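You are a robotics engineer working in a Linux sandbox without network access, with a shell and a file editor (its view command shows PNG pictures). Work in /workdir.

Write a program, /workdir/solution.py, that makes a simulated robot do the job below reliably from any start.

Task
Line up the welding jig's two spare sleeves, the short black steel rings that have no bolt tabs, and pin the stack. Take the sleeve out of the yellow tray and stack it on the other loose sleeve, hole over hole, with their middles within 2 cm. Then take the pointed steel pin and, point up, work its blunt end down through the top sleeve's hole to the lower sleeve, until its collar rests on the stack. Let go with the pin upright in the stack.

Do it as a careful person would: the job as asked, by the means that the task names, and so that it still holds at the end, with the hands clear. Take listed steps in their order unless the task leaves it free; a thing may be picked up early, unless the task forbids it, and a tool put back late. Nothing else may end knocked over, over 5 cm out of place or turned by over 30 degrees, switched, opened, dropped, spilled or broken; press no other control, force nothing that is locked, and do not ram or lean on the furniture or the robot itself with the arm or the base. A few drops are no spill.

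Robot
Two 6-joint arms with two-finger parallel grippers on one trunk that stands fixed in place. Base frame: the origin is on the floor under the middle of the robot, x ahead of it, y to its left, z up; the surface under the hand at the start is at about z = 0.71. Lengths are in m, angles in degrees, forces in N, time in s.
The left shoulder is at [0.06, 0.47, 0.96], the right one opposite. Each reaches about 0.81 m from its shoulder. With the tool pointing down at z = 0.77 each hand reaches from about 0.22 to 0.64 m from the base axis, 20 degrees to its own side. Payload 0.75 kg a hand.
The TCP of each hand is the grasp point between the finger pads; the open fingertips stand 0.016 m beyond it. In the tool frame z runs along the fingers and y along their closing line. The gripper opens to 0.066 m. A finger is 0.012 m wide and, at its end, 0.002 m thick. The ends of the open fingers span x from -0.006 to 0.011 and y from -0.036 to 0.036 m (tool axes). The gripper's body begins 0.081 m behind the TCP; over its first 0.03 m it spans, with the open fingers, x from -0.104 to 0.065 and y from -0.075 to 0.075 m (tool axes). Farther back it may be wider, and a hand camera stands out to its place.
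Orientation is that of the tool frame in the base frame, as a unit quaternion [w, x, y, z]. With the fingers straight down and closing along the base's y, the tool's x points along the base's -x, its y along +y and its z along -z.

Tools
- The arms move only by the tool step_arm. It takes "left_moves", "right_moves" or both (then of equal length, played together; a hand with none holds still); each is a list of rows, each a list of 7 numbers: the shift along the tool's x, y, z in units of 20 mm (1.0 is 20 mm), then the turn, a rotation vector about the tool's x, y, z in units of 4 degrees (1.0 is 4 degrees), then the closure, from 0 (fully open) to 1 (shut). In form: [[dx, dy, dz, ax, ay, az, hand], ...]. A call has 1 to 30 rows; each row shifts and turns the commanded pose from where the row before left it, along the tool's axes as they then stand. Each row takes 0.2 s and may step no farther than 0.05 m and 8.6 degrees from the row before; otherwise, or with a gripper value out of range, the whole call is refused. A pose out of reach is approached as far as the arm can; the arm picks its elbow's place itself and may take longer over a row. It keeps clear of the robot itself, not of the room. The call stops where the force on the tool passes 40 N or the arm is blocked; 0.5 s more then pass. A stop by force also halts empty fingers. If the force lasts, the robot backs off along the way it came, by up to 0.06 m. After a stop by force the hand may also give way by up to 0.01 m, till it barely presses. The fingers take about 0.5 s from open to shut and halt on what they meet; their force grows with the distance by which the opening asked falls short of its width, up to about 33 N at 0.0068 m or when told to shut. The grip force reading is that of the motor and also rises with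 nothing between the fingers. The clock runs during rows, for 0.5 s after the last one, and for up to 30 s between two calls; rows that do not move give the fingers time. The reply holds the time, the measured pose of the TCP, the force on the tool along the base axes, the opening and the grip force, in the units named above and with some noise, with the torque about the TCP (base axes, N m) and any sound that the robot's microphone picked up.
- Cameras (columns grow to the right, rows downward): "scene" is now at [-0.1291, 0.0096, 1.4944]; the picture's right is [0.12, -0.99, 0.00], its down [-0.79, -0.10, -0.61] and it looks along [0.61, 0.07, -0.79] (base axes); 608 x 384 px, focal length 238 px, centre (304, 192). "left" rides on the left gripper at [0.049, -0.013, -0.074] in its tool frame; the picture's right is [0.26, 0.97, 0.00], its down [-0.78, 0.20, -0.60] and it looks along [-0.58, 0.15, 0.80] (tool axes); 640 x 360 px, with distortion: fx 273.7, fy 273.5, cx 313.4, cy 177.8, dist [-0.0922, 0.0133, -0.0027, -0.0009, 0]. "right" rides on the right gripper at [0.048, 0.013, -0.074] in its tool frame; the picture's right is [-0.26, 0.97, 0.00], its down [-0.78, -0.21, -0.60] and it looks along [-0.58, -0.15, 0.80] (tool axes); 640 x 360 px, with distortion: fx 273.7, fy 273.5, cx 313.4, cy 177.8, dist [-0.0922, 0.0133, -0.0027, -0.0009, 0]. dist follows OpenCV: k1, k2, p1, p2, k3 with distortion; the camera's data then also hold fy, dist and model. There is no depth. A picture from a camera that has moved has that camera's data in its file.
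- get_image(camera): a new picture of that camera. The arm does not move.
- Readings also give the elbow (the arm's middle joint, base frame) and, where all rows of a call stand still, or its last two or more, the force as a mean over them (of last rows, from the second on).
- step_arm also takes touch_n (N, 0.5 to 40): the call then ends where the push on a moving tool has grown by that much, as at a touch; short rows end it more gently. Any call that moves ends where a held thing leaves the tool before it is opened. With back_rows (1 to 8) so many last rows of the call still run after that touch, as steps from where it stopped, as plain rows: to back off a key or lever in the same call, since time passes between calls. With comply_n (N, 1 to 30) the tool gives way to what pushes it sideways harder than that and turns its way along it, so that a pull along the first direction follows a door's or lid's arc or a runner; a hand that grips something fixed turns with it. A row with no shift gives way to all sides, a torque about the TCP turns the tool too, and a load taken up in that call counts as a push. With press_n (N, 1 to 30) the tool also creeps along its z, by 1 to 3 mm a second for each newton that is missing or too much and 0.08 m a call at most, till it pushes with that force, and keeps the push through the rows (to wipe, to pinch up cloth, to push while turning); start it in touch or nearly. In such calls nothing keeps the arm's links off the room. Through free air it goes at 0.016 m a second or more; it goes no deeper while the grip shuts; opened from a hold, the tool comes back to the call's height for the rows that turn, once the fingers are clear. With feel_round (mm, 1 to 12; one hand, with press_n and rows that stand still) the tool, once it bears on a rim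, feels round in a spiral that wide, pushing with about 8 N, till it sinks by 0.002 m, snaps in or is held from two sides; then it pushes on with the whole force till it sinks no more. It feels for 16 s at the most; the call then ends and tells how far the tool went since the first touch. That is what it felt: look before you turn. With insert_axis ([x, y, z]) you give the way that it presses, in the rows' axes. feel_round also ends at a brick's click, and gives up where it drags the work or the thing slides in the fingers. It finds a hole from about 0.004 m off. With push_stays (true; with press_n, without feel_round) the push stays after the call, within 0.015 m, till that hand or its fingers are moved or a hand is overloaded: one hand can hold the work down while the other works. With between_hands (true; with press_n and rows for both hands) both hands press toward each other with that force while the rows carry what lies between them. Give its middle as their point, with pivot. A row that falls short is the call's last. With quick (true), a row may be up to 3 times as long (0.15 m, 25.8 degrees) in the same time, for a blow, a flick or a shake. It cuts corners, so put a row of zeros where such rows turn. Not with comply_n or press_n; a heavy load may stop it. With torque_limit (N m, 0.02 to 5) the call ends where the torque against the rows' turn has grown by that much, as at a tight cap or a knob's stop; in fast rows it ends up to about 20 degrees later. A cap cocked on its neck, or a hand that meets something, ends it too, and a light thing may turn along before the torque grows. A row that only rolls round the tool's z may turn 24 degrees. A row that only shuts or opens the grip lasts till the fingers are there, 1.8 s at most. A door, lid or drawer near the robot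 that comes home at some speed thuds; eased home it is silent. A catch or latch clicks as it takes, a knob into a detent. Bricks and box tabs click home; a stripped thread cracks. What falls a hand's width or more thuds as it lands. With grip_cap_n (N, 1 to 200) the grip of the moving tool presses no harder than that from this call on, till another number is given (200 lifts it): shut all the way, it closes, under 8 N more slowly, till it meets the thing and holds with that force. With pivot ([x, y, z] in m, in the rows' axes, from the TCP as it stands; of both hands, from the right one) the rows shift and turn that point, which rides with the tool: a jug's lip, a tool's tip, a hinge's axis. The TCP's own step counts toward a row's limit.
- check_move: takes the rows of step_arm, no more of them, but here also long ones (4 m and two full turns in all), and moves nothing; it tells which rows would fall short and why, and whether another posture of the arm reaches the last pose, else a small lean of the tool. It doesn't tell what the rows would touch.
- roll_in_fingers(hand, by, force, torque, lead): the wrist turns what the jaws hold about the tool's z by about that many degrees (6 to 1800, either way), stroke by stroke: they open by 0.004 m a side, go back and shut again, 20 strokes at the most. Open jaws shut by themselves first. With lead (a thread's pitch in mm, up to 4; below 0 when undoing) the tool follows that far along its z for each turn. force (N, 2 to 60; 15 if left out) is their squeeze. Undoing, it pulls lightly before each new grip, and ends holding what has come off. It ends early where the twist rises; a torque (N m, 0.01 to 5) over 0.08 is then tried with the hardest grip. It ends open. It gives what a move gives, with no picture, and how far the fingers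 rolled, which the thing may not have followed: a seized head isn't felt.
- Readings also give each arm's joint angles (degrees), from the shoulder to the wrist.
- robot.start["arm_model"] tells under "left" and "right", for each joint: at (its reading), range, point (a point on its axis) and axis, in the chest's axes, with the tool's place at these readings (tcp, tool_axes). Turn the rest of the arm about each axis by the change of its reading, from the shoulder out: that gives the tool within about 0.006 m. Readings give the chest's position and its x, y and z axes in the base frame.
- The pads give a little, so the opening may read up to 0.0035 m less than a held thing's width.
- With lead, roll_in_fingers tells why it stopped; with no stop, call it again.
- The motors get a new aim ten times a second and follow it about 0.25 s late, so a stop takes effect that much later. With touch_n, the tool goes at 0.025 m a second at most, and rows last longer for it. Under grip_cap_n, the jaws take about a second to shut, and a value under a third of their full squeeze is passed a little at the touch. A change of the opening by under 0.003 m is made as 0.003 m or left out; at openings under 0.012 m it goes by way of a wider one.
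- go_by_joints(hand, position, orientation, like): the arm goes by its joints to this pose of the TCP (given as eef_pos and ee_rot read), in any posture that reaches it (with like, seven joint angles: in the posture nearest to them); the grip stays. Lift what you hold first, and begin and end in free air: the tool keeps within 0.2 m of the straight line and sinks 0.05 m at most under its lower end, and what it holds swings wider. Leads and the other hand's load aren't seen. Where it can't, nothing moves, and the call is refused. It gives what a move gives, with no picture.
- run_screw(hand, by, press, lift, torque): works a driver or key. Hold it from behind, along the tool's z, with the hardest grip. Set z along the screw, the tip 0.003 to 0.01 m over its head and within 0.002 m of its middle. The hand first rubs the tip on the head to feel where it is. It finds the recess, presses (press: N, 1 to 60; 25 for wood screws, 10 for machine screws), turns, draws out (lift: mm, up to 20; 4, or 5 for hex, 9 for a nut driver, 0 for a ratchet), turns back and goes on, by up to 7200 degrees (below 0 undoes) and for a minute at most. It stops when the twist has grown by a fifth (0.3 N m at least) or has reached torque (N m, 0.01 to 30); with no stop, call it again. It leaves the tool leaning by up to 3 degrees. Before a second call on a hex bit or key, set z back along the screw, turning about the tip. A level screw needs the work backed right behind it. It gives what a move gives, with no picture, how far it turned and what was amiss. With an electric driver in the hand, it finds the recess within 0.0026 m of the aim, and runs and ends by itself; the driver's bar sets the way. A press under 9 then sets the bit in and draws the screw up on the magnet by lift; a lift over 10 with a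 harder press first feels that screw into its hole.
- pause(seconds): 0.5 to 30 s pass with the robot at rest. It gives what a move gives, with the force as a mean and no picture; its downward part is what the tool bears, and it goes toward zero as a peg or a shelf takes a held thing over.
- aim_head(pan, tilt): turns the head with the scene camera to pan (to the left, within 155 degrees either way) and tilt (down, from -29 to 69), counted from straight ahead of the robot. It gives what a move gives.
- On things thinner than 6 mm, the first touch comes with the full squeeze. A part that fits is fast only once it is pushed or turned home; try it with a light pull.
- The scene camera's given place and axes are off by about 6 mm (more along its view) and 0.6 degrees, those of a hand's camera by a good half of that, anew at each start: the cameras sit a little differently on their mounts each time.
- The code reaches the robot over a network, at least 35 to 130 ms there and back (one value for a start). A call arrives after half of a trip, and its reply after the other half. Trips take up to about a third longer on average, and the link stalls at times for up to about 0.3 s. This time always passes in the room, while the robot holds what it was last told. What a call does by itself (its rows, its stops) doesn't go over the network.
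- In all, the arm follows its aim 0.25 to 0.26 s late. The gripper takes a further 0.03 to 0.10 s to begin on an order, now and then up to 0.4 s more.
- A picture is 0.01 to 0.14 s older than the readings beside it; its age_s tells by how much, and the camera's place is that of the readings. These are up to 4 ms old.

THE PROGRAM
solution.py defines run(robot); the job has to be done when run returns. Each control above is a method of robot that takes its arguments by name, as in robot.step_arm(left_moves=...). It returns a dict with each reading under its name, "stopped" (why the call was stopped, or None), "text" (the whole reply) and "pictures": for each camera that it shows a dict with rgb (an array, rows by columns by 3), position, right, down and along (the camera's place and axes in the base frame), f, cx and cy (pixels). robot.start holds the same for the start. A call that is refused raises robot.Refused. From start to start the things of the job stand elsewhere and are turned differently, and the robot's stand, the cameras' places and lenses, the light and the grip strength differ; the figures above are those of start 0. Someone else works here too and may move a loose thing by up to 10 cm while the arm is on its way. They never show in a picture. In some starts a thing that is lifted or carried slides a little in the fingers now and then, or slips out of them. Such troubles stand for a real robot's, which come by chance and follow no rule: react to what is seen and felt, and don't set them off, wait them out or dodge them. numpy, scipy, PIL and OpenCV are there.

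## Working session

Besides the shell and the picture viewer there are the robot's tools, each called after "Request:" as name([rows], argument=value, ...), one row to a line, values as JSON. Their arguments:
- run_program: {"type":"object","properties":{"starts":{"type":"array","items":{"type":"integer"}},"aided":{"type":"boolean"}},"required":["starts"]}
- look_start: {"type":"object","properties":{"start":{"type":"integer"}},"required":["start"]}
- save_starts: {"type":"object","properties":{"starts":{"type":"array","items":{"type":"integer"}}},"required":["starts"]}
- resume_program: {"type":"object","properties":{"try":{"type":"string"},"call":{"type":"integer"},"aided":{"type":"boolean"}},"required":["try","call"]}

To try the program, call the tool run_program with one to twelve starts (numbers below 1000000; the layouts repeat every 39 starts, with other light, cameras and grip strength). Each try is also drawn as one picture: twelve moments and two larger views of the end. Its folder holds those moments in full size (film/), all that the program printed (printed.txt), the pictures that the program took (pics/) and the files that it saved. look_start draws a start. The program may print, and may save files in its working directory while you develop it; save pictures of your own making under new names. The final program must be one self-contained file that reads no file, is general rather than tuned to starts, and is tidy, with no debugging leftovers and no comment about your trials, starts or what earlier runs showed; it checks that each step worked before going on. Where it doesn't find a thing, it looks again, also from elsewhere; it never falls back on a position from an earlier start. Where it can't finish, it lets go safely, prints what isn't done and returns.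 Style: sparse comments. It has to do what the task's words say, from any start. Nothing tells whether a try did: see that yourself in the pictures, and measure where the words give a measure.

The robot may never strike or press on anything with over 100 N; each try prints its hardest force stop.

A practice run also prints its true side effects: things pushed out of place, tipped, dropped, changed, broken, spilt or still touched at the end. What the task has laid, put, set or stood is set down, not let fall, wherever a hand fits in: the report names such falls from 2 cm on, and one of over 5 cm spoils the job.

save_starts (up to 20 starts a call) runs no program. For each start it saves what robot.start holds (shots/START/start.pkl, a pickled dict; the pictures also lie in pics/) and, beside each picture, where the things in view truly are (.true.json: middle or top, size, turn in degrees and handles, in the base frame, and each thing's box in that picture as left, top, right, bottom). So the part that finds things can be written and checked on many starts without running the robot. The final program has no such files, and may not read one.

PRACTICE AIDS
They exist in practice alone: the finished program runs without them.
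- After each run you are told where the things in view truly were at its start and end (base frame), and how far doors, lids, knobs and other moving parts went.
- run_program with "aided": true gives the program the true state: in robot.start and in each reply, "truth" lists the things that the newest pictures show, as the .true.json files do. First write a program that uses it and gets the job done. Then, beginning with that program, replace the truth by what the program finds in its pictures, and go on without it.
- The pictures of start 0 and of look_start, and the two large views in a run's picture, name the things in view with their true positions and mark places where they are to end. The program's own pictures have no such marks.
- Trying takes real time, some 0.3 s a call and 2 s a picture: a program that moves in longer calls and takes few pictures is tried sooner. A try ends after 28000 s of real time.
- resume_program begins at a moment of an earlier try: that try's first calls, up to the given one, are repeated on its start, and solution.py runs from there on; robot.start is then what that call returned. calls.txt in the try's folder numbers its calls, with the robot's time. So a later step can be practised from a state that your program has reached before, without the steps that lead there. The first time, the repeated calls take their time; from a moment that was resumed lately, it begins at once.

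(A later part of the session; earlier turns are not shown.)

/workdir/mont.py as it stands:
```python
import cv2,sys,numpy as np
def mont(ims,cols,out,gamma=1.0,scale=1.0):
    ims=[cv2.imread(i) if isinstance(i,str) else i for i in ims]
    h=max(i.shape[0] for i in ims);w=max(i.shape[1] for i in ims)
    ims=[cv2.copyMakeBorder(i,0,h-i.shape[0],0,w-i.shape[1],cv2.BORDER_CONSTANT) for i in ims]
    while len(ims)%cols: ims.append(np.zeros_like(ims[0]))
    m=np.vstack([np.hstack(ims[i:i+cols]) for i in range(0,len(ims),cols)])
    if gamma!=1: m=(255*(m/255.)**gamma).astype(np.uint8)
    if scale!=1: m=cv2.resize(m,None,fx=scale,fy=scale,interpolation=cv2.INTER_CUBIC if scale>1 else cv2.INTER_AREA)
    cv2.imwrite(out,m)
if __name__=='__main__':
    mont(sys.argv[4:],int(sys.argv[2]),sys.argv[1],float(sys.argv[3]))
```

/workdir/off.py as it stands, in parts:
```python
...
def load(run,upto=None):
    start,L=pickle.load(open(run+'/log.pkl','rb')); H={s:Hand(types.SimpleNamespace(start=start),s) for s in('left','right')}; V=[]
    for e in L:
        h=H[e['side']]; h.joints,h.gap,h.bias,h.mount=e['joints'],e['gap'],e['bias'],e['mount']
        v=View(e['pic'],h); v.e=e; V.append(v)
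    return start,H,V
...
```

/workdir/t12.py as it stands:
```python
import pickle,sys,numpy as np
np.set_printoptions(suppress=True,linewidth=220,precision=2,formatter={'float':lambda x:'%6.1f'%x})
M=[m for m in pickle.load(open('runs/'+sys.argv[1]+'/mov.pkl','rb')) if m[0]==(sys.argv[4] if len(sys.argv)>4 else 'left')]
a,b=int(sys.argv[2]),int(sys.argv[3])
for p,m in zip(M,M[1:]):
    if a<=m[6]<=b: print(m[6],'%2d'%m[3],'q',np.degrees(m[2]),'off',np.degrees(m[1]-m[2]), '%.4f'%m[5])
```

```bash
cd /workdir; sed -i 's/%6.1f/%7.2f/' t12.py; python3 t12.py 021_start0 25 28 | cut -c1-140; grep -h "sink" runs/021_*/dev.txt | cut -c1-100
```

```text
25  5 q [  63.33   56.42   37.64    2.09   70.29   -0.74] off [  -0.23    0.11   -0.08    0.72   -0.17   -0.11] 0.0170
26  2 q [  62.99   57.09   37.54    2.10   69.88   -0.68] off [  -0.23   -0.02    0.44    0.35   -0.69    0.01] 0.0170
26  2 q [  62.82   57.22   37.55    2.12   69.76   -0.75] off [  -0.10   -0.04    0.46    0.19   -0.69    0.06] 0.0170
27  2 q [  62.82   57.50   37.46    2.08   69.74   -0.61] off [  -0.02   -0.18    0.56    0.12   -0.81   -0.10] 0.0170
27  2 q [  62.82   58.04   36.58    1.52   69.90   -0.63] off [   0.06   -0.63    1.43    0.58   -1.13   -0.10] 0.0170
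27  2 q [  63.01   58.12   36.55    1.47   69.86   -0.38] off [   0.03   -0.66    1.53    0.73   -0.99   -0.33] 0.0170
27  2 q [  63.05   58.23   37.15    1.40   69.42   -0.34] off [   0.03   -0.71    1.00    0.89   -0.45   -0.36] 0.0170
27  2 q [  63.10   58.31   38.21    1.60   68.83   -0.30] off [   0.01   -0.74    0.03    0.80    0.03   -0.39] 0.0170
27  2 q [  63.08   58.19   37.46    1.84   69.06   -0.32] off [   0.00   -0.26    0.67    0.59   -0.76   -0.39] 0.0170
27  2 q [  63.09   58.28   37.36    1.82   68.77   -0.31] off [  -0.06   -0.13    0.89    0.56   -0.70   -0.44] 0.0170
27  2 q [  63.05   58.38   38.89    1.90   67.67   -0.41] off [  -0.06   -0.07   -0.41    0.43    0.32   -0.37] 0.0170
27  2 q [  63.03   58.35   38.98    1.90   67.61   -0.43] off [  -0.08    0.27   -0.51    0.36   -0.01   -0.39] 0.0170
27  2 q [  63.04   58.40   38.99    1.88   67.33   -0.42] off [  -0.12    0.53   -0.56    0.31   -0.13   -0.42] 0.0170
27  6 q [  63.03   55.01   25.65    1.52   83.22   -0.63] off [  -0.15   -3.62    1.49    0.65   -0.78   -0.09] 0.0170
    sink 15 [-0.91  0.69  0.62  0.11  0.14 -0.06] lag 0.85 0.27
    sink 5 [ 1.58 -2.41  8.01 -0.9  -0.35 -0.15] lag -0.74 -0.63
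    sink 5 [  0.88   0.13 -17.31  -0.23  -0.3   -0.13] lag 0.53 -0.63
    sink 13 [-0.18  1.06  0.15  0.33  0.18  0.53] lag 0.49 -0.09
    sink 16 [-0.74 -0.45  6.32 -0.37 -0.26 -0.12] lag 0.06 -0.18
    sink 18 [ 0.7  -0.03 -0.22 -0.24 -0.34  0.19] lag 0.64 0.04
    sink 15 [-0.08  0.24  1.55 -0.28 -0.06  0.17] lag -0.15 -0.71
    sink 16 [ 0.45 -1.04  7.61 -0.48 -0.35  0.18] lag -0.41 -0.41
    sink 21 [ 0.05  0.19 -0.57 -0.26 -0.04  0.01] lag 0.12 -0.49
    sink 25 [-0.91  0.92  1.48 -0.18 -0.03  0.29] lag 0.89 0.22
    sink 12 [ 0.49 -0.73  6.15 -0.28 -0.19  0.04] lag -0.00 -0.00
    sink 22 [-0.46  0.66  0.14 -0.42 -0.06  0.22] lag 0.59 0.00
    sink 15 [-0.05  0.94  0.77  0.18  0.13  0.35] lag 0.07 -0.50
    sink 15 [ 0.17 -0.62  6.59 -0.13 -0.2   0.17] lag 0.44 0.44
    sink 21 [ 0.7  -0.1   0.85 -0.49 -0.28  0.07] lag 0.66 0.06
    sink 18 [-0.5   1.11  1.08  0.26  0.21 -0.21] lag 0.72 0.11
    sink 13 [ 0.26 -0.07  6.54 -0.21 -0.03  0.2 ] lag 0.19 0.19
    sink 15 [-0.34 -0.28 -1.49 -0.07 -0.02 -0.09] lag 0.72 0.10
    sink 20 [-0.71  0.66  1.22  0.12  0.01  0.19] lag 0.29 -0.29
    sink 15 [ 0.27 -0.27  6.06 -0.28 -0.16 -0.31] lag -0.21 -0.37
    sink 19 [-0.39  1.1  -0.27 -0.1  -0.12 -0.04] lag 0.04 -0.62
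    sink 18 [-0.19  0.35  0.11 -0.21 -0.37  0.39] lag 0.49 -0.07
    sink 15 [ 0.26 -1.5   8.04 -0.71 -0.35  0.06] lag -0.01 -0.01
    sink 17 [-1.1   0.39 -1.35 -0.29 -0.18  0.09] lag 0.34 -0.22
    sink 19 [-0.78  2.11  1.15  0.4   0.13  0.23] lag 0.84 0.29
    sink 14 [ 0.19 -0.96  6.88 -0.34 -0.16  0.03] lag 0.41 0.41
    sink 19 [-0.01 -0.05 -1.15 -0.08  0.05 -0.05] lag 1.05 0.41
    sink 24 [-0.68  1.06  1.12  0.13  0.16  0.13] lag 1.39 0.76
    sink 13 [ 1.23 -0.66  7.7  -0.38 -0.35  0.06] lag -0.08 -0.08
    sink 17 [-0.58  0.43 -1.82 -0.02 -0.11  0.13] lag 0.35 -0.22
```

```bash
cd /workdir; cat > t17.py <<'E'
from off import *
for d in sorted(glob.glob('runs/021_*')):
    st,L=pickle.load(open(d+'/log.pkl','rb')); o=[]
    for i,e in enumerate(L[12:],12):
        h=[f for f in e['fits'] if f[2]]
        if h and e['truth']:
            t=[t for t in e['truth'] if t['name']==('locating pin' if h[0][0]=='pin' else 'spare bush')]
            if t: t=max(t,key=lambda t:t['centre'][2]); o.append((h[0][0][0],t['tilt']))
    print(d,' '.join('%s%s'%x for x in o))
E
python3 t17.py
```

```text
runs/021_start0 s3 s2 s1 s1 p2 p1 p3 p4
runs/021_start10 s1 s3 s0 s1 p2 p4 p3 p4
runs/021_start19 
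runs/021_start2 s1 s3 s0 s1 p2 p4 p4 p4
runs/021_start30 s1 s3 s0 s0 p2 p3 p4 p3
runs/021_start36 s1 s1 s1 s1 p1 p4 p4 p3
runs/021_start4 s1 s2 s1 s1 p0 p4 p3 p4
runs/021_start5 s1 s1 s1 s1 p1 p4 p4 p3
runs/021_start6 
runs/021_start7 s1 s2 s1 s1 p2 p4 p3 p4
runs/021_start8 s1 s3 s1 s1 p0 p4 p4 p4
runs/021_start9 s1 s2 s0 s0 p0 p3 p3 p2
```

```bash
cd /workdir; ls; cat build.sh; wc -l src/*; cat src/a_base.py
```

```text
__pycache__
build.sh
devhooks.py
exp1.py
exp2.py
exp3.py
exp4.py
exp5.py
exp6.py
fit.py
kin.py
lay.pkl
lib0.py
mont.py
off.py
pics
res.py
runs
sfm.py
shim.py
shots
solution.py
src
start0
sub.py
t1.py
t10.py
t11.py
t12.py
t13.py
t14.py
t15.py
t16.py
t17.py
t2.py
t3.py
t4.py
t5.py
t6.py
t7.py
t8.py
t9.py
v
#!/bin/bash
cd /workdir
python3 - "$@" <<'P'
import glob,sys
s='\n\n\n'.join(open(f).read().strip('\n') for f in sorted(glob.glob('src/[a-x]_*.py')))+'\n'
if 'final' not in sys.argv:
    s+=open('shim.py').read()
    for f in sys.argv[1:]: s+='\n'+open(f).read()
open('solution.py','w').write(s); compile(s,'solution.py','exec'); print(len(s.splitlines()),'lines')
P
  328 src/a_base.py
  249 src/b_hand.py
   78 src/c_scene.py
  292 src/d_job.py
  947 total
"""Stack the jig's two spare sleeves and pin the stack.

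The joint readings are biased, so each hand first calibrates itself from its own pictures.
Sleeves and pin are then measured by fitting their outlines, and every fit is made by eye.
Lengths are in metres and angles in radians; a pose is a 4 x 4 matrix in the base frame.
"""
from copy import copy

import cv2
import numpy as np
from scipy.ndimage import gaussian_filter1d
from scipy.optimize import least_squares, lsq_linear
from scipy.spatial.distance import cdist
from scipy.spatial.transform import Rotation

DEG = np.pi / 180
UP = np.array([0.0, 0.0, 1.0])
TABLE = 0.71
DECK_EDGE, DECK_TOP = 0.177, 0.835
OPENING = 0.066

# Turned parts as convex pieces of (radius, height) profile, listed from the top down.
SLEEVE_HEIGHT, SLEEVE_RADIUS, MOUTH_RADIUS, SEAM = 0.030, 0.020, 0.0093, 0.002
SLEEVE = [[(0.0189, 0.0), (0.0197, 0.001), (0.0197, 0.029), (0.0189, 0.030)]]
COLLAR_TOP = 0.0357
PIN = [[(0.0086, COLLAR_TOP), (0.0086, 0.064), (0.0029, 0.0797)],
       [(0.0125, 0.030), (0.0125, 0.0356)],
       [(0.0075, 0.0), (0.008, 0.0005), (0.008, 0.030)]]

# The left gripper in its tool frame; the right one mirrors it in y.
FINGER_EDGES = np.array([[(12.7, -36, 6.6), (21.6, -39.7, -22)], [(-5.7, -33, -23.7), (-3.3, -33, 9)],
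                         [(22.2, 34, -25.1), (11.8, 34, 8.8)], [(-2.3, 33, 8.5), (-8.1, 33, -17.1)]]) / 1000
FINGER = np.array([(10, 0, 16), (-2, 0, 16), (10, 3, 16), (-2, 3, 16), (-8, 0, -15), (-10, 4, -45),
                   (34, 16, -42), (28, 42, -45), (-22, 8, -60), (-22, 42, -60)]) / 1000
FINGERTIP, PAD = np.array([0.004, 0.0, 0.016]), np.array([0.003, 0.0, 0.006])
HAND_BOXES = np.array([[(-8, -42, -12), (16, 42, 16)], [(-12, -60, -45), (30, 60, -12)],
                       [(-35, -78, -80), (40, 78, -45)], [(-104, -78, -250), (65, 78, -75)]]) / 1000

# Tolerances of a pose: shifts along, and turns about, the base axes.
SNUG = np.array([0.001, 0.001, 0.002, 1 * DEG, 1 * DEG, 2 * DEG])
LOOSE = np.array([0.005, 0.005, 0.004, 3 * DEG, 3 * DEG, 4 * DEG])


class Trouble(Exception):
    """A step did not work."""


def unit(v):
    return v / np.linalg.norm(v, axis=-1, keepdims=True)


def norm(v):
    return float(np.linalg.norm(v))


def norm_max(vectors):
    return np.linalg.norm(vectors, axis=-1).max()


def level_distance(a, b):
    return norm((a - b)[:2])


def wrap(angle):
    return (angle + np.pi) % (2 * np.pi) - np.pi


def rot(vector):
    return cv2.Rodrigues(np.asarray(vector, float))[0]


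def rotvec(matrix):
    return Rotation.from_matrix(matrix).as_rotvec()


def frame(origin=(0, 0, 0), axes=np.eye(3)):
    pose = np.eye(4)
    pose[:3, :3], pose[:3, 3] = axes, origin
    return pose


def inverse(pose):
    return frame(-pose[:3, :3].T @ pose[:3, 3], pose[:3, :3].T)


def apply(pose, points):
    return points @ pose[:3, :3].T + pose[:3, 3]


def raised(pose, height):
    return frame(UP * height) @ pose


def backed(pose, distance):
    return pose @ frame(-UP * distance)


def turn_about(point, vector):
    axes = rot(vector)
    return frame(point - axes @ point, axes)


def difference(goal, pose):
    return np.r_[goal[:3, 3] - pose[:3, 3], rotvec(goal[:3, :3] @ pose[:3, :3].T)]


def turn_between(a, b):
    axis = np.cross(a, b)
    return axis * np.arctan2(norm(axis), a @ b) / max(norm(axis), 1e-12)


def leaning(heading, lean):
    """Tool axes with a level closing line, the fingers tipped from straight down toward a heading."""
    return rot(UP * heading) @ rot([0, -lean, 0]) @ np.diag([-1.0, 1.0, -1.0])


def circle(radius, height, count=48):
    angle = np.arange(count) * 2 * np.pi / count
    return np.c_[radius * np.cos(angle), radius * np.sin(angle), np.full(count, height)]


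def sample(image, pixels):
    flat = np.asarray(pixels, np.float32).reshape(-1, pixels.shape[-2], 2)
    return cv2.remap(image, flat, None, cv2.INTER_LINEAR).reshape(pixels.shape[:-1])


def find_edges(image, pixels, normals, signs, reach):
    """Distance along each normal to the best edge of the given sign (0: either), and a weight."""
    steps = np.arange(-reach - 2, reach + 2.1, 0.5)
    line = pixels[:, None] + steps[:, None] * normals[:, None]
    side = (normals[:, ::-1] * [1, -1])[:, None]
    profile = np.mean([sample(image, line + k * side) for k in (-1, 0, 1)], axis=0)
    slopes = 2 * gaussian_filter1d([profile, profile ** 2.2], 1.4, axis=2, order=1)
    strength, slope = np.where(signs[:, None] == 0, np.abs(slopes), slopes * signs[:, None])
    peaks = (slope >= np.roll(slope, 1, 1)) & (slope > np.roll(slope, -1, 1)) & (np.abs(steps) <= reach)
    score = peaks * np.sqrt(np.maximum(strength, 0)) * np.exp(-0.7 * (steps / reach) ** 2)
    best, rows = np.clip(score.argmax(1), 1, len(steps) - 2), np.arange(len(pixels))
    before, top, after = (slope[rows, best + k] for k in (-1, 0, 1))
    shift = np.clip(0.25 * (after - before) / np.maximum(2 * top - before - after, 1e-6), -0.5, 0.5)
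    return steps[best] + shift, np.clip((strength[rows, best] - 2) / 6, 0, 1) * peaks[rows, best]


class View:
    """A picture with the state of the hand that took it."""

    def __init__(self, picture, hand=None):
        self.hand, self.rgb = hand, picture["rgb"]
        red, green, blue = np.moveaxis(self.rgb.astype(np.float32), 2, 0)
        self.grey = (red + green) / 2
        self.yellow = np.clip((np.minimum(red, 1.3 * green) / (blue + 12) - 1.4) / 0.6, 0, 1)
        self.focal = np.array([picture["f"], picture.get("fy", picture["f"])])
        self.centre = np.array([picture["cx"], picture["cy"]])
        self.lens = np.array(picture.get("dist", [0] * 5), float)
        self.fingers = np.zeros(self.grey.shape, np.uint8)
        if hand is None:
            self.pose = camera_pose(picture)
        else:
            self.joints, self.gap = hand.joints.copy(), hand.gap
            self.refresh()
        self.shade = self.grey / np.percentile(self.grey[self.fingers == 0], 70)
        self.dark = np.clip((0.6 - self.shade) / 0.2, 0, 1) * (1 - self.yellow * (self.shade > 0.25))

    def refresh(self):
        self.tool = self.hand.forward(self.joints + self.hand.bias)
        self.pose = self.tool @ self.hand.mount
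        self.fingers[:] = 0
        for side in (1, -1):
            finger = apply(inverse(self.hand.mount), (FINGER + [0, self.gap / 2, 0]) * [1, side, 1])
            ends = [(a, b) for a in finger for b in finger]
            self.fill(self.fingers, np.vstack([np.linspace(a, b, 5) for a, b in ends]))

    def pixels(self, points):
        """Pixels of points given in the camera's frame."""
        flat = np.clip(points[..., :2] / np.maximum(points[..., 2:], 1e-3), -2.0, 2.0)
        x, y = flat[..., 0], flat[..., 1]
        k1, k2, p1, p2, k3 = self.lens
        r2 = x * x + y * y
        gain = 1 + r2 * (k1 + r2 * (k2 + r2 * k3))
        bent = [x * gain + 2 * p1 * x * y + p2 * (r2 + 2 * x * x), y * gain + p1 * (r2 + 2 * y * y) + 2 * p2 * x * y]
        return np.stack(bent, axis=-1) * self.focal + self.centre

    def project(self, points):
        return self.pixels(apply(inverse(self.pose), points))

    def rays(self, pixels):
        flat = (np.asarray(pixels, float) - self.centre) / self.focal
        rays = np.c_[flat, np.ones(len(flat))]
        for _ in range(8):
            rays[:, :2] += (pixels - self.pixels(rays)) / self.focal
        return rays

    def fill(self, mask, points):
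        """Mark the hull of points, given in the camera's frame, with a small margin."""
        if points[:, 2].max() > 0.01:
            hull = cv2.convexHull(np.round(self.pixels(points[points[:, 2] > 0.005])).astype(np.int32))
            cv2.fillConvexPoly(mask, hull, 1)
            cv2.polylines(mask, [hull], True, 1, 4)

    def shows(self, pixels, mask):
        height, width = mask.shape
        inside = np.all((pixels > 3) & (pixels < [width - 4, height - 4]), axis=-1)
        column, row = np.moveaxis(np.where(inside[..., None], np.round(pixels), 0).astype(int), -1, 0)
        return inside & (mask[row, column] == 0)


def camera_pose(picture):
    axes = np.array([picture["right"], picture["down"], picture["along"]]).T
    return frame(picture["position"], Rotation.from_matrix(axes).as_matrix())


class Part:
    """A sleeve, bush or pin. Its pose is that of its foot, in the tool frame while a hand holds it.

    Up to the height sunk, its outline is hidden by the ring that it stands in or on.
    """

    def __init__(self, shape, pose, sunk=0.0):
        self.shape, self.local, self.holder = shape, pose, None
        self.match, self.sunk = 0.0, sunk

    @property
    def pose(self):
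        return self.holder.pose @ self.local if self.holder else self.local

    @property
    def foot(self):
        return self.pose[:3, 3]

    @property
    def axis(self):
        return self.pose[:3, 2]

    def at(self, height):
        return self.foot + height * self.axis

    def hand_over(self, holder):
        self.local, self.holder = inverse(holder.pose) @ self.pose if holder else self.pose, holder

    def points(self):
        return apply(self.pose, np.vstack(self.pieces()))

    def seen_from(self, view):
        return inverse(view.hand.mount if self.holder else view.pose) @ self.local

    def pieces(self):
        return [np.vstack([circle(*corner) for corner in piece]) for piece in self.shape]

    def cover(self, view, mask):
        for piece in self.pieces():
            view.fill(mask, apply(self.seen_from(view), piece))

    def share_shown(self, view, others=()):
        mask = view.fingers.copy()
        for other in others:
            other.cover(view, mask)
        seen = apply(self.seen_from(view), np.vstack(self.pieces()))
        return np.mean(view.shows(view.pixels(seen), mask) & (seen[:, 2] > 0.03))

    def outline(self, view, others=()):
        """Points on the visible edges, in the part's frame, with their pixels, normals and signs."""
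        to_camera = self.seen_from(view)
        if to_camera[2, 3] < 0.03:
            return None
        mask = view.fingers.copy()
        for other in others:
            other.cover(view, mask)
        eye = inverse(to_camera)[:3, 3]
        loops = list(zip(self.pieces(), (0, 1, 0) if self.shape is PIN else (1,)))
        if self.shape is SLEEVE and eye[2] > SLEEVE_HEIGHT + 0.015:
            loops.insert(0, (circle(MOUTH_RADIUS, SLEEVE_HEIGHT), 1))
        found = []
        for piece, sign in loops:
            seen = apply(to_camera, piece)
            flat = (seen[:, :2] / np.maximum(seen[:, 2:], 1e-3) * view.focal).astype(np.float32)
            order = cv2.convexHull(flat, returnPoints=False)[:, 0]
            order = np.r_[order, order[0]]
            run = np.r_[0, np.cumsum(np.linalg.norm(np.diff(flat[order], axis=0), axis=1))]
            marks = np.linspace(0, run[-1], int(np.clip(run[-1] / 2.5, 12, 200)), endpoint=False)
            points = np.stack([np.interp(marks, run, axis) for axis in piece[order].T], axis=1)
            pixels = view.pixels(apply(to_camera, points))
            normals = unit(np.roll(pixels, -1, 0) - np.roll(pixels, 1, 0) + 1e-9)[:, ::-1] * [1, -1]
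            keep = view.shows(pixels, mask) & (points[:, 2] >= self.sunk - 1e-6)
            if np.ptp(piece[:, 2]) == 0:
                keep &= points @ unit(eye * [1, 1, 0]) > -0.003  # the mouth's far side shows its chamfer instead
            found.append((points[keep], pixels[keep], normals[keep], np.full(keep.sum(), sign)))
            if self.shape is PIN:
                view.fill(mask, seen)
        found = [np.concatenate(column) for column in zip(*found)]
        return found if len(found[0]) >= 10 else None

    def fit(self, views, across=0.01, along=0.01, tilt=0.1 * DEG, reach=10, others=()):
        """Move the part onto its edges in the pictures; across, along and tilt say how far it may be off.

        Returns the share of the outline that lies on an edge.
        """
        start = self.local.copy()
        trust = 1 / np.array([across, across, along, tilt, tilt, 0.05])
        bloom, self.match = 0.0, 0.0
        for span in (reach, reach, 0.6 * reach, 0.4 * reach, 3, 2.5, 2.5):
            span = max(span, 2.5)
            rows = [self.edge_rows(view, span, others) for view in views]
            rows = [row for row in rows if row is not None]
            if not rows:
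                return 0.0
            slopes, gaps, weights = (np.concatenate(column) for column in zip(*rows))
            back = inverse(self.local) @ start
            prior = np.r_[back[:3, 3], rotvec(back[:3, :3])[:2], 0]
            step = np.r_[np.zeros(5), bloom]
            for width in np.geomspace(span / 2, max(span / 6, 0.5), 6):
                weight = weights / (1 + ((gaps - slopes @ step) / width) ** 2) ** 2 / max(width, 1.0) ** 2
                step = np.linalg.solve(slopes.T * weight @ slopes + np.diag(trust ** 2),
                                       slopes.T * weight @ gaps + trust ** 2 * prior)
            self.local, bloom = self.local @ frame(step[:3], rot([step[3], step[4], 0])), step[5]
            self.match = float(np.mean((np.abs(gaps - slopes @ step) < 1.0) & (weights > 0.1)))
        return self.match

    def edge_rows(self, view, reach, others):
        outline = self.outline(view, others)
        if outline is None:
            return None
        points, pixels, normals, signs = outline
        gaps, weights = find_edges(view.grey, pixels, normals, signs, reach)
        to_camera, tiny = self.seen_from(view), 1e-5
        moves = [points + tiny * e for e in np.eye(3)] + [points + tiny * np.cross(e, points) for e in np.eye(3)[:2]]
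        slopes = [np.sum((view.pixels(apply(to_camera, moved)) - pixels) * normals, axis=1) / tiny for moved in moves]
        return np.stack(slopes + [signs], axis=1), gaps, weights
```

```bash
cd /workdir; cat src/b_hand.py
```

```text
class Hand:
    """One arm with its camera. Moves are commanded as changes from the measured joint angles."""

    JOINTS = [0, 1, 3, 4, 5, 6]
    REACH = 0.596

    def __init__(self, robot, side):
        self.robot, self.side = robot, side
        self.mirror = 1 if side == "left" else -1
        model, chest = robot.start["arm_model"][side], np.array(robot.start["chest position"])
        self.zero = np.radians(model["at"])[self.JOINTS]
        self.limits = np.radians(model["range"])[self.JOINTS]
        self.pivots = np.array(model["point"])[self.JOINTS] + chest
        self.axes = unit(np.array(model["axis"])[self.JOINTS])
        self.tcp = frame(model["tcp"] + chest, Rotation.from_matrix(np.array(model["tool_axes"]).T).as_matrix())
        self.shoulder, self.wrist_length = self.pivots[1], norm(self.tcp[:3, 3] - self.pivots[4])
        self.bias, self.closure = np.zeros(6), 0.0
        self.note(robot.start)
        self.command = self.joints.copy()
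        self.mount = inverse(self.pose) @ camera_pose(robot.start["pictures"][side])
        self.calibrated, self.free_lag = False, 0.4 * DEG

    def forward(self, joints, jacobian=False):
        pose, axes, pivots = np.eye(4), [], []
        for axis, pivot, angle in zip(self.axes, self.pivots, joints - self.zero):
            axes.append(pose[:3, :3] @ axis)
            pivots.append(apply(pose, pivot))
            pose = pose @ turn_about(pivot, axis * angle)
        pose = pose @ self.tcp
        if jacobian:
            return pose, np.c_[np.cross(axes, pose[:3, 3] - np.array(pivots)), axes].T
        return pose

    def note(self, reply):
        w, x, y, z = reply[self.side + "_ee_rot"]
        read = frame(reply[self.side + "_eef_pos"], Rotation.from_quat([x, y, z, w]).as_matrix())
        joints = np.radians(reply[self.side + "_joint angles"])[self.JOINTS]
        pose, jacobian = self.forward(joints, True)
        weight = np.repeat([20.0, 3.0], 3)
        system = np.vstack([jacobian * weight[:, None], np.eye(6)])
        self.joints = joints + np.linalg.lstsq(system, np.r_[difference(read, pose) * weight, np.zeros(6)])[0]
        self.gap = reply[self.side + "_grip_width"]

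    @property
    def pose(self):
        return self.forward(self.joints + self.bias)

    def bearing(self, point):
        return np.arctan2(point[1] - self.shoulder[1], point[0] - self.shoulder[0])

    def solve(self, pose):
        """True joint angles for a pose, with the elbow up and the wrist bent forward; None if out of reach."""
        wrist = apply(pose, -UP * self.wrist_length)
        if norm(wrist - self.shoulder) > self.REACH + 0.006:
            return None
        joints = np.array([-self.bearing(wrist), 0.5, 1.5, 0.0, 0.8, 0.0])
        joints[5] = wrap(joints[0] + np.arctan2(-pose[0, 1], pose[1, 1]))
        for _ in range(40):
            now, jacobian = self.forward(joints, True)
            error = difference(pose, now)
            if np.abs(error).max() < 1e-5:
                if joints[4] < 0:
                    joints[3:] = joints[3:] * [1, -1, 1] + [np.pi, 0, np.pi]
                joints = wrap(joints)
                return joints if np.all(np.abs(joints - self.limits.mean(1)) < np.ptp(self.limits, 1) / 2 - 0.1) else None
            step = np.linalg.solve(jacobian.T @ jacobian + 1e-6 * np.eye(6), jacobian.T @ error)
            joints += step * min(1, 0.4 / np.abs(step).max())
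        return None

    def rows(self, path):
        poses = [self.forward(joints) for joints in path]
        steps = [inverse(a) @ b for a, b in zip(poses, poses[1:])]
        return [[*(s[:3, 3] / 0.02).tolist(), *(rotvec(s[:3, :3]) / (4 * DEG)).tolist(), self.closure] for s in steps]

    def send(self, path):
        """Command these joint angles, one set a row."""
        for first in range(0, len(path), 30):
            piece = [self.command, *path[first:first + 30]]
            reply = self.robot.step_arm(**{self.side + "_moves": self.rows(piece)})
            self.note(reply)
            self.command = self.joints.copy() if reply["stopped"] else piece[-1]
            if reply["stopped"]:
                raise Trouble(f"the {self.side} arm was stopped: {reply['stopped']}")

    @property
    def lag(self):
        """How far the shoulder trails its command: free_lag as it sinks freely, more as the hand bears down."""
        return self.command[1] - self.joints[1]

    def slack(self, joints):
        """The change of lag that friction asks for before the shoulder reverses; it grows with the arm's weight."""
        return 4.2 * DEG * level_distance(self.forward(joints)[:3, 3], self.shoulder) - 0.2 * DEG

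    def play(self, goals, pace=0.03):
        """Go by the joints through true joint angles, at most pace a row."""
        path, now, way = [self.command], self.joints + self.bias, 0
        for goal in goals:
            lag, step = path[-1][1] - (now - self.bias)[1], goal - now
            if abs(step[1]) > 0.03 * DEG:
                way = np.sign(step[1])
                taut = self.free_lag - (0.25 * DEG if way > 0 else self.slack(now))
                if (taut - lag) * way > 0.05 * DEG:
                    path.append(path[-1] + np.eye(6)[1] * (taut - lag))
            sizes = np.abs(self.rows(np.linspace(path[-1], path[-1] + step, 9)))
            count = 8 * max(norm_max(sizes[:, :3]) * 0.02 / pace, norm_max(sizes[:, 3:6]) * 4 / 7)
            path += list(np.linspace(path[-1], path[-1] + step, int(count) + 2)[1:])
            now = goal
        before = self.joints
        self.send(path[1:] + path[-1:])
        if way > 0 and self.joints[1] - before[1] > 0.15 * DEG:
            self.free_lag = self.lag

    def route(self, poses):
        goals = [self.solve(pose) for pose in poses]
        if any(goal is None for goal in goals):
            raise Trouble(f"a pose is out of the {self.side} arm's reach")
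        return goals

    def go(self, *poses, pace=0.03):
        self.play(self.route(poses), pace)

    def accepts(self, poses):
        """Whether the robot finds the way through these poses clear of itself."""
        path = [self.command]
        for goal in map(self.solve, poses):
            if goal is None:
                return False
            path += list(np.linspace(path[-1], goal - self.bias, 5)[1:])
        return "every row is in reach" in self.robot.check_move(**{self.side + "_moves": self.rows(path)})["text"]

    def error(self, goal, point):
        return difference(goal @ frame(point), self.pose @ frame(point))

    def nudge(self, goal, point, least=-np.inf):
        """One feedback step of a point of the tool toward its goal; the shoulder sinks by least or more."""
        pose, jacobian = self.forward(self.joints + self.bias, True)
        jacobian[:3] += np.cross(jacobian[3:].T, pose[:3, :3] @ point).T
        weight = 1 / np.array([0.0003, 0.0003, 0.0005, 0.6 * DEG, 0.6 * DEG, 2 * DEG])
        target = self.error(goal, point) * [0.7, 0.7, 1, 0.5, 0.5, 0.5] * weight
        bounds = (np.where(np.arange(6) == 1, least, -np.inf), np.inf)
        system = np.vstack([jacobian * weight[:, None], np.eye(6) / DEG])
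        step = lsq_linear(system, np.r_[target, np.zeros(6)], bounds, method="bvls").x
        self.play([self.joints + self.bias + step], 0.01)

    def move(self, goal, point=PAD, tolerance=LOOSE):
        """Go to a pose and work a point of the tool to within a tolerance of its place."""
        if np.abs(self.error(goal, point) / LOOSE).max() > 1.5:
            self.go(goal, pace=0.015)
        for _ in range(8):
            if np.abs(self.error(goal, point) / tolerance).max() < 1:
                break
            self.nudge(goal, point)

    def lift(self, point, height):
        """Raise a point of the tool along the vertical."""
        start = self.pose
        for _ in range(40):
            risen = -self.error(start, point)[2]
            if risen > height:
                return
            self.nudge(raised(start, risen + np.clip(risen / 2, 0.002, 0.005)), point)
        raise Trouble("the hand does not rise")

    def sink(self, goal, point, depth):
        """Lower a point of the tool along the vertical through its goal, at most by depth beyond it.

        Returns the height over the goal at which it stopped, or bore on something.
        """
        for _ in range(80):
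            height = -self.error(goal, point)[2]
            if height < -depth or self.lag - self.free_lag > (0.55 if height < 0.002 else 1.0) * DEG:
                break
            self.nudge(raised(goal, height - np.clip(height / 5, 0.001, 0.003)), point, 0.05 * DEG)
        return height

    def grip(self, opening):
        """Ease the shoulder, so that the hand stays put, and set the fingers."""
        eased = self.command - np.eye(6)[1] * max(self.lag - self.free_lag + 0.4 * DEG, 0)
        self.send([eased])
        self.closure = float(1 - opening / OPENING)
        self.send([eased] * 5)

    def look(self):
        return View(self.robot.get_image(camera=self.side)["pictures"][self.side], self)

    def find_fingers(self, views):
        """Shift the camera on its mount till the open fingers lie where the pictures show them."""
        brightest = np.max([view.grey for view in views], axis=0)
        lines = FINGER_EDGES * [1, self.mirror, 1]
        points = np.linspace(lines[:, 0], lines[:, 1], 30, axis=1)
        for reach in (30, 20, 8, 3, 3):
            def pixels(shift):
                return views[0].pixels(apply(inverse(frame(shift) @ self.mount), points))
            now = pixels(np.zeros(3))
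            normals = unit(np.gradient(now, axis=1))[..., ::-1].reshape(-1, 2) * [1, -1] * -self.mirror
            gaps, weights = find_edges(brightest, now.reshape(-1, 2), normals, np.ones(len(normals)), reach)
            fit = least_squares(lambda s: weights * (np.sum((pixels(s) - now).reshape(-1, 2) * normals, 1) - gaps),
                                np.zeros(3), x_scale=1e-3, loss="soft_l1")
            self.mount = frame(fit.x) @ self.mount
        return np.mean(np.abs(fit.fun) < 2)

    def calibrate(self, views):
        """Find the joint biases and the camera's skew that make the pictures agree with one another."""
        if self.find_fingers(views) < 0.6:
            return False
        sift, matcher = cv2.SIFT_create(1200, contrastThreshold=0.012), cv2.BFMatcher()
        features, pairs = [], []
        for view in views:
            view.refresh()
            free = 1 - cv2.dilate(view.fingers, np.ones((11, 11), np.uint8))
            points, codes = sift.detectAndCompute(cv2.cvtColor(view.rgb, cv2.COLOR_RGB2GRAY), free)
            features.append((view.rays(cv2.KeyPoint_convert(points) - 0.25), codes) if len(points) > 10 else None)
        for i, j in zip(*np.triu_indices(len(views), 1)):
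            if features[i] is None or features[j] is None:
                continue
            found = matcher.knnMatch(features[i][1], features[j][1], k=2)
            found = np.array([(a.queryIdx, a.trainIdx) for a, b in found if a.distance < 0.72 * b.distance])
            if len(found) >= 12:
                pairs.append((i, j, features[i][0][found[:, 0]], features[j][0][found[:, 1]]))
        if len(pairs) < len(views):
            return False
        spread = np.array([0.1, 0.3, 0.3, 2.5, 3.0, 4.0, 0.4, 0.4, 0.4]) * DEG
        mount = self.mount

        def misfit(x):
            skewed = turn_about(FINGERTIP, x[6:] * spread[6:]) @ mount
            poses = [self.forward(view.joints + x[:6] * spread[:6]) @ skewed for view in views]
            errors = []
            for i, j, a, b in pairs:
                between = inverse(poses[i]) @ poses[j]
                essential = np.cross(between[:3, 3], between[:3, :3].T).T
                eb, ea = b @ essential.T, a @ essential
                errors.append(np.sum(a * eb, 1) / np.linalg.norm(np.c_[eb[:, :2], ea[:, :2]], axis=1))
            return np.concatenate(errors) * views[0].focal[0]

        def cost(x, width):
            scaled = misfit(x) / width
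            return np.r_[0.3 * scaled / np.sqrt(1 + scaled ** 2), x]

        x = np.zeros(9)
        for width in (12, 4, 1.5, 0.7):
            x = least_squares(cost, x, args=(width,), max_nfev=15).x
        self.bias, self.mount = x[:6] * spread[:6], turn_about(FINGERTIP, x[6:] * spread[6:]) @ mount
        for view in views:
            view.refresh()
        self.calibrated = np.sum(np.abs(misfit(x)) < 1.5) > 20 * len(views)
        return self.calibrated
```

```bash
cd /workdir; cat src/c_scene.py
```

```text
def evidence(views, points, layer, parts=()):
    """The mean of a layer ("dark" or "yellow") at points over the views that show them, and its weight."""
    total, weight = 0.0, 1e-6
    for view in views:
        mask = view.fingers.copy()
        for part in parts:
            part.cover(view, mask)
        seen = apply(inverse(view.pose), points)
        pixels = view.pixels(seen)
        share = view.shows(pixels, mask) * (seen[..., 2] > 0.05) * np.clip((0.55 - np.linalg.norm(seen, axis=-1)) / 0.2, 0, 1)
        total, weight = total + share * sample(getattr(view, layer), pixels), weight + share
    return total / weight, weight


def dark_spots(views, centre, span, height, radius, parts=()):
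    """Places within span of the centre where a dark thing of about this radius stands out, best first."""
    cell = 0.003
    steps = np.arange(-span, span, cell)
    grid = np.stack(np.meshgrid(centre[0] + steps, centre[1] + steps, [height], indexing="ij"), axis=-1)[:, :, 0]
    dark, weight = evidence(views, grid, "dark", parts)
    known = np.minimum(weight, 1.0) * (grid[..., 0] > DECK_EDGE)
    distance = cell * np.hypot(*np.mgrid[-16:17, -16:17])

    def mean(inner, outer):
        kernel = ((distance >= inner) & (distance <= outer)).astype(float)
        return cv2.filter2D(dark * known, -1, kernel) / (cv2.filter2D(known, -1, kernel) + 0.1 * kernel.sum())

    score = mean(0, radius) - mean(1.5 * radius, 2.2 * radius)
    peaks = (score == cv2.dilate(score, np.ones((9, 9)))) & (score > 0.25)
    return grid[peaks][np.argsort(-score[peaks])][:16]


def agreement(part, views, others=()):
    """How well the part matches in the single views, each of which may be a few millimetres off."""
    matches = [copy(part).fit([view], 0.003, 0.001, reach=4, others=others) for view in views
               if norm(view.pose[:3, 3] - part.foot) < 0.45 and part.share_shown(view, others) > 0.6]
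    return float(np.mean(matches)) if matches else 0.0


def find_rings(views, centre, span, held=(), level=0):
    """The sleeves and bushes that stand on the bench (level 0) or on another one (level 1)."""
    rings = []
    for spot in dark_spots(views, centre, span, TABLE + 0.016 + level * SLEEVE_HEIGHT, SLEEVE_RADIUS, held):
        near = [view for view in views if norm(view.pose[:3, 3] - spot) < 0.45]
        ring = Part(SLEEVE, frame(spot - 0.015 * UP), level * SEAM)
        ring.fit(near, along=0.002, reach=14, others=held)
        ring.pin = pin_in(ring, near)
        ring.match = agreement(ring, near, [*held, ring.pin] if ring.pin else held)
        if (ring.match > (0.4 if ring.pin else 0.65) and abs(ring.foot[2] - spot[2] + 0.015) < 0.012
                and all(norm(ring.foot - other.foot) > 0.03 for other in rings)):
            rings.append(ring)
    return rings


def surroundings(ring, views, layer, parts):
    """A layer's values on the bench close around a ring."""
    points = ring.foot + np.array([circle(radius, 0.005, 90) for radius in np.arange(0.023, 0.0345, 0.001)])
    values, weight = evidence(views, points, layer, parts)
    return values[weight > 0.2]


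def plainness(ring, views, parts):
    """Near 1 where nothing black lies around a ring, far below where it has bolt tabs."""
    shades = surroundings(ring, views, "shade", parts)
    return np.percentile(shades, 3) / np.median(shades) if len(shades) > 350 else 0.0


def in_tray(ring, views, parts):
    yellow = surroundings(ring, views, "yellow", parts)
    return len(yellow) > 100 and yellow.mean() > 0.6


def pin_in(ring, views):
    """The pin, if it stands in this ring."""
    pin = Part(PIN, ring.pose.copy(), COLLAR_TOP)
    pin.fit(views, 0.004, 0.002, reach=6)
    pin.match = agreement(pin, views)
    return pin if pin.match > 0.6 else None
```

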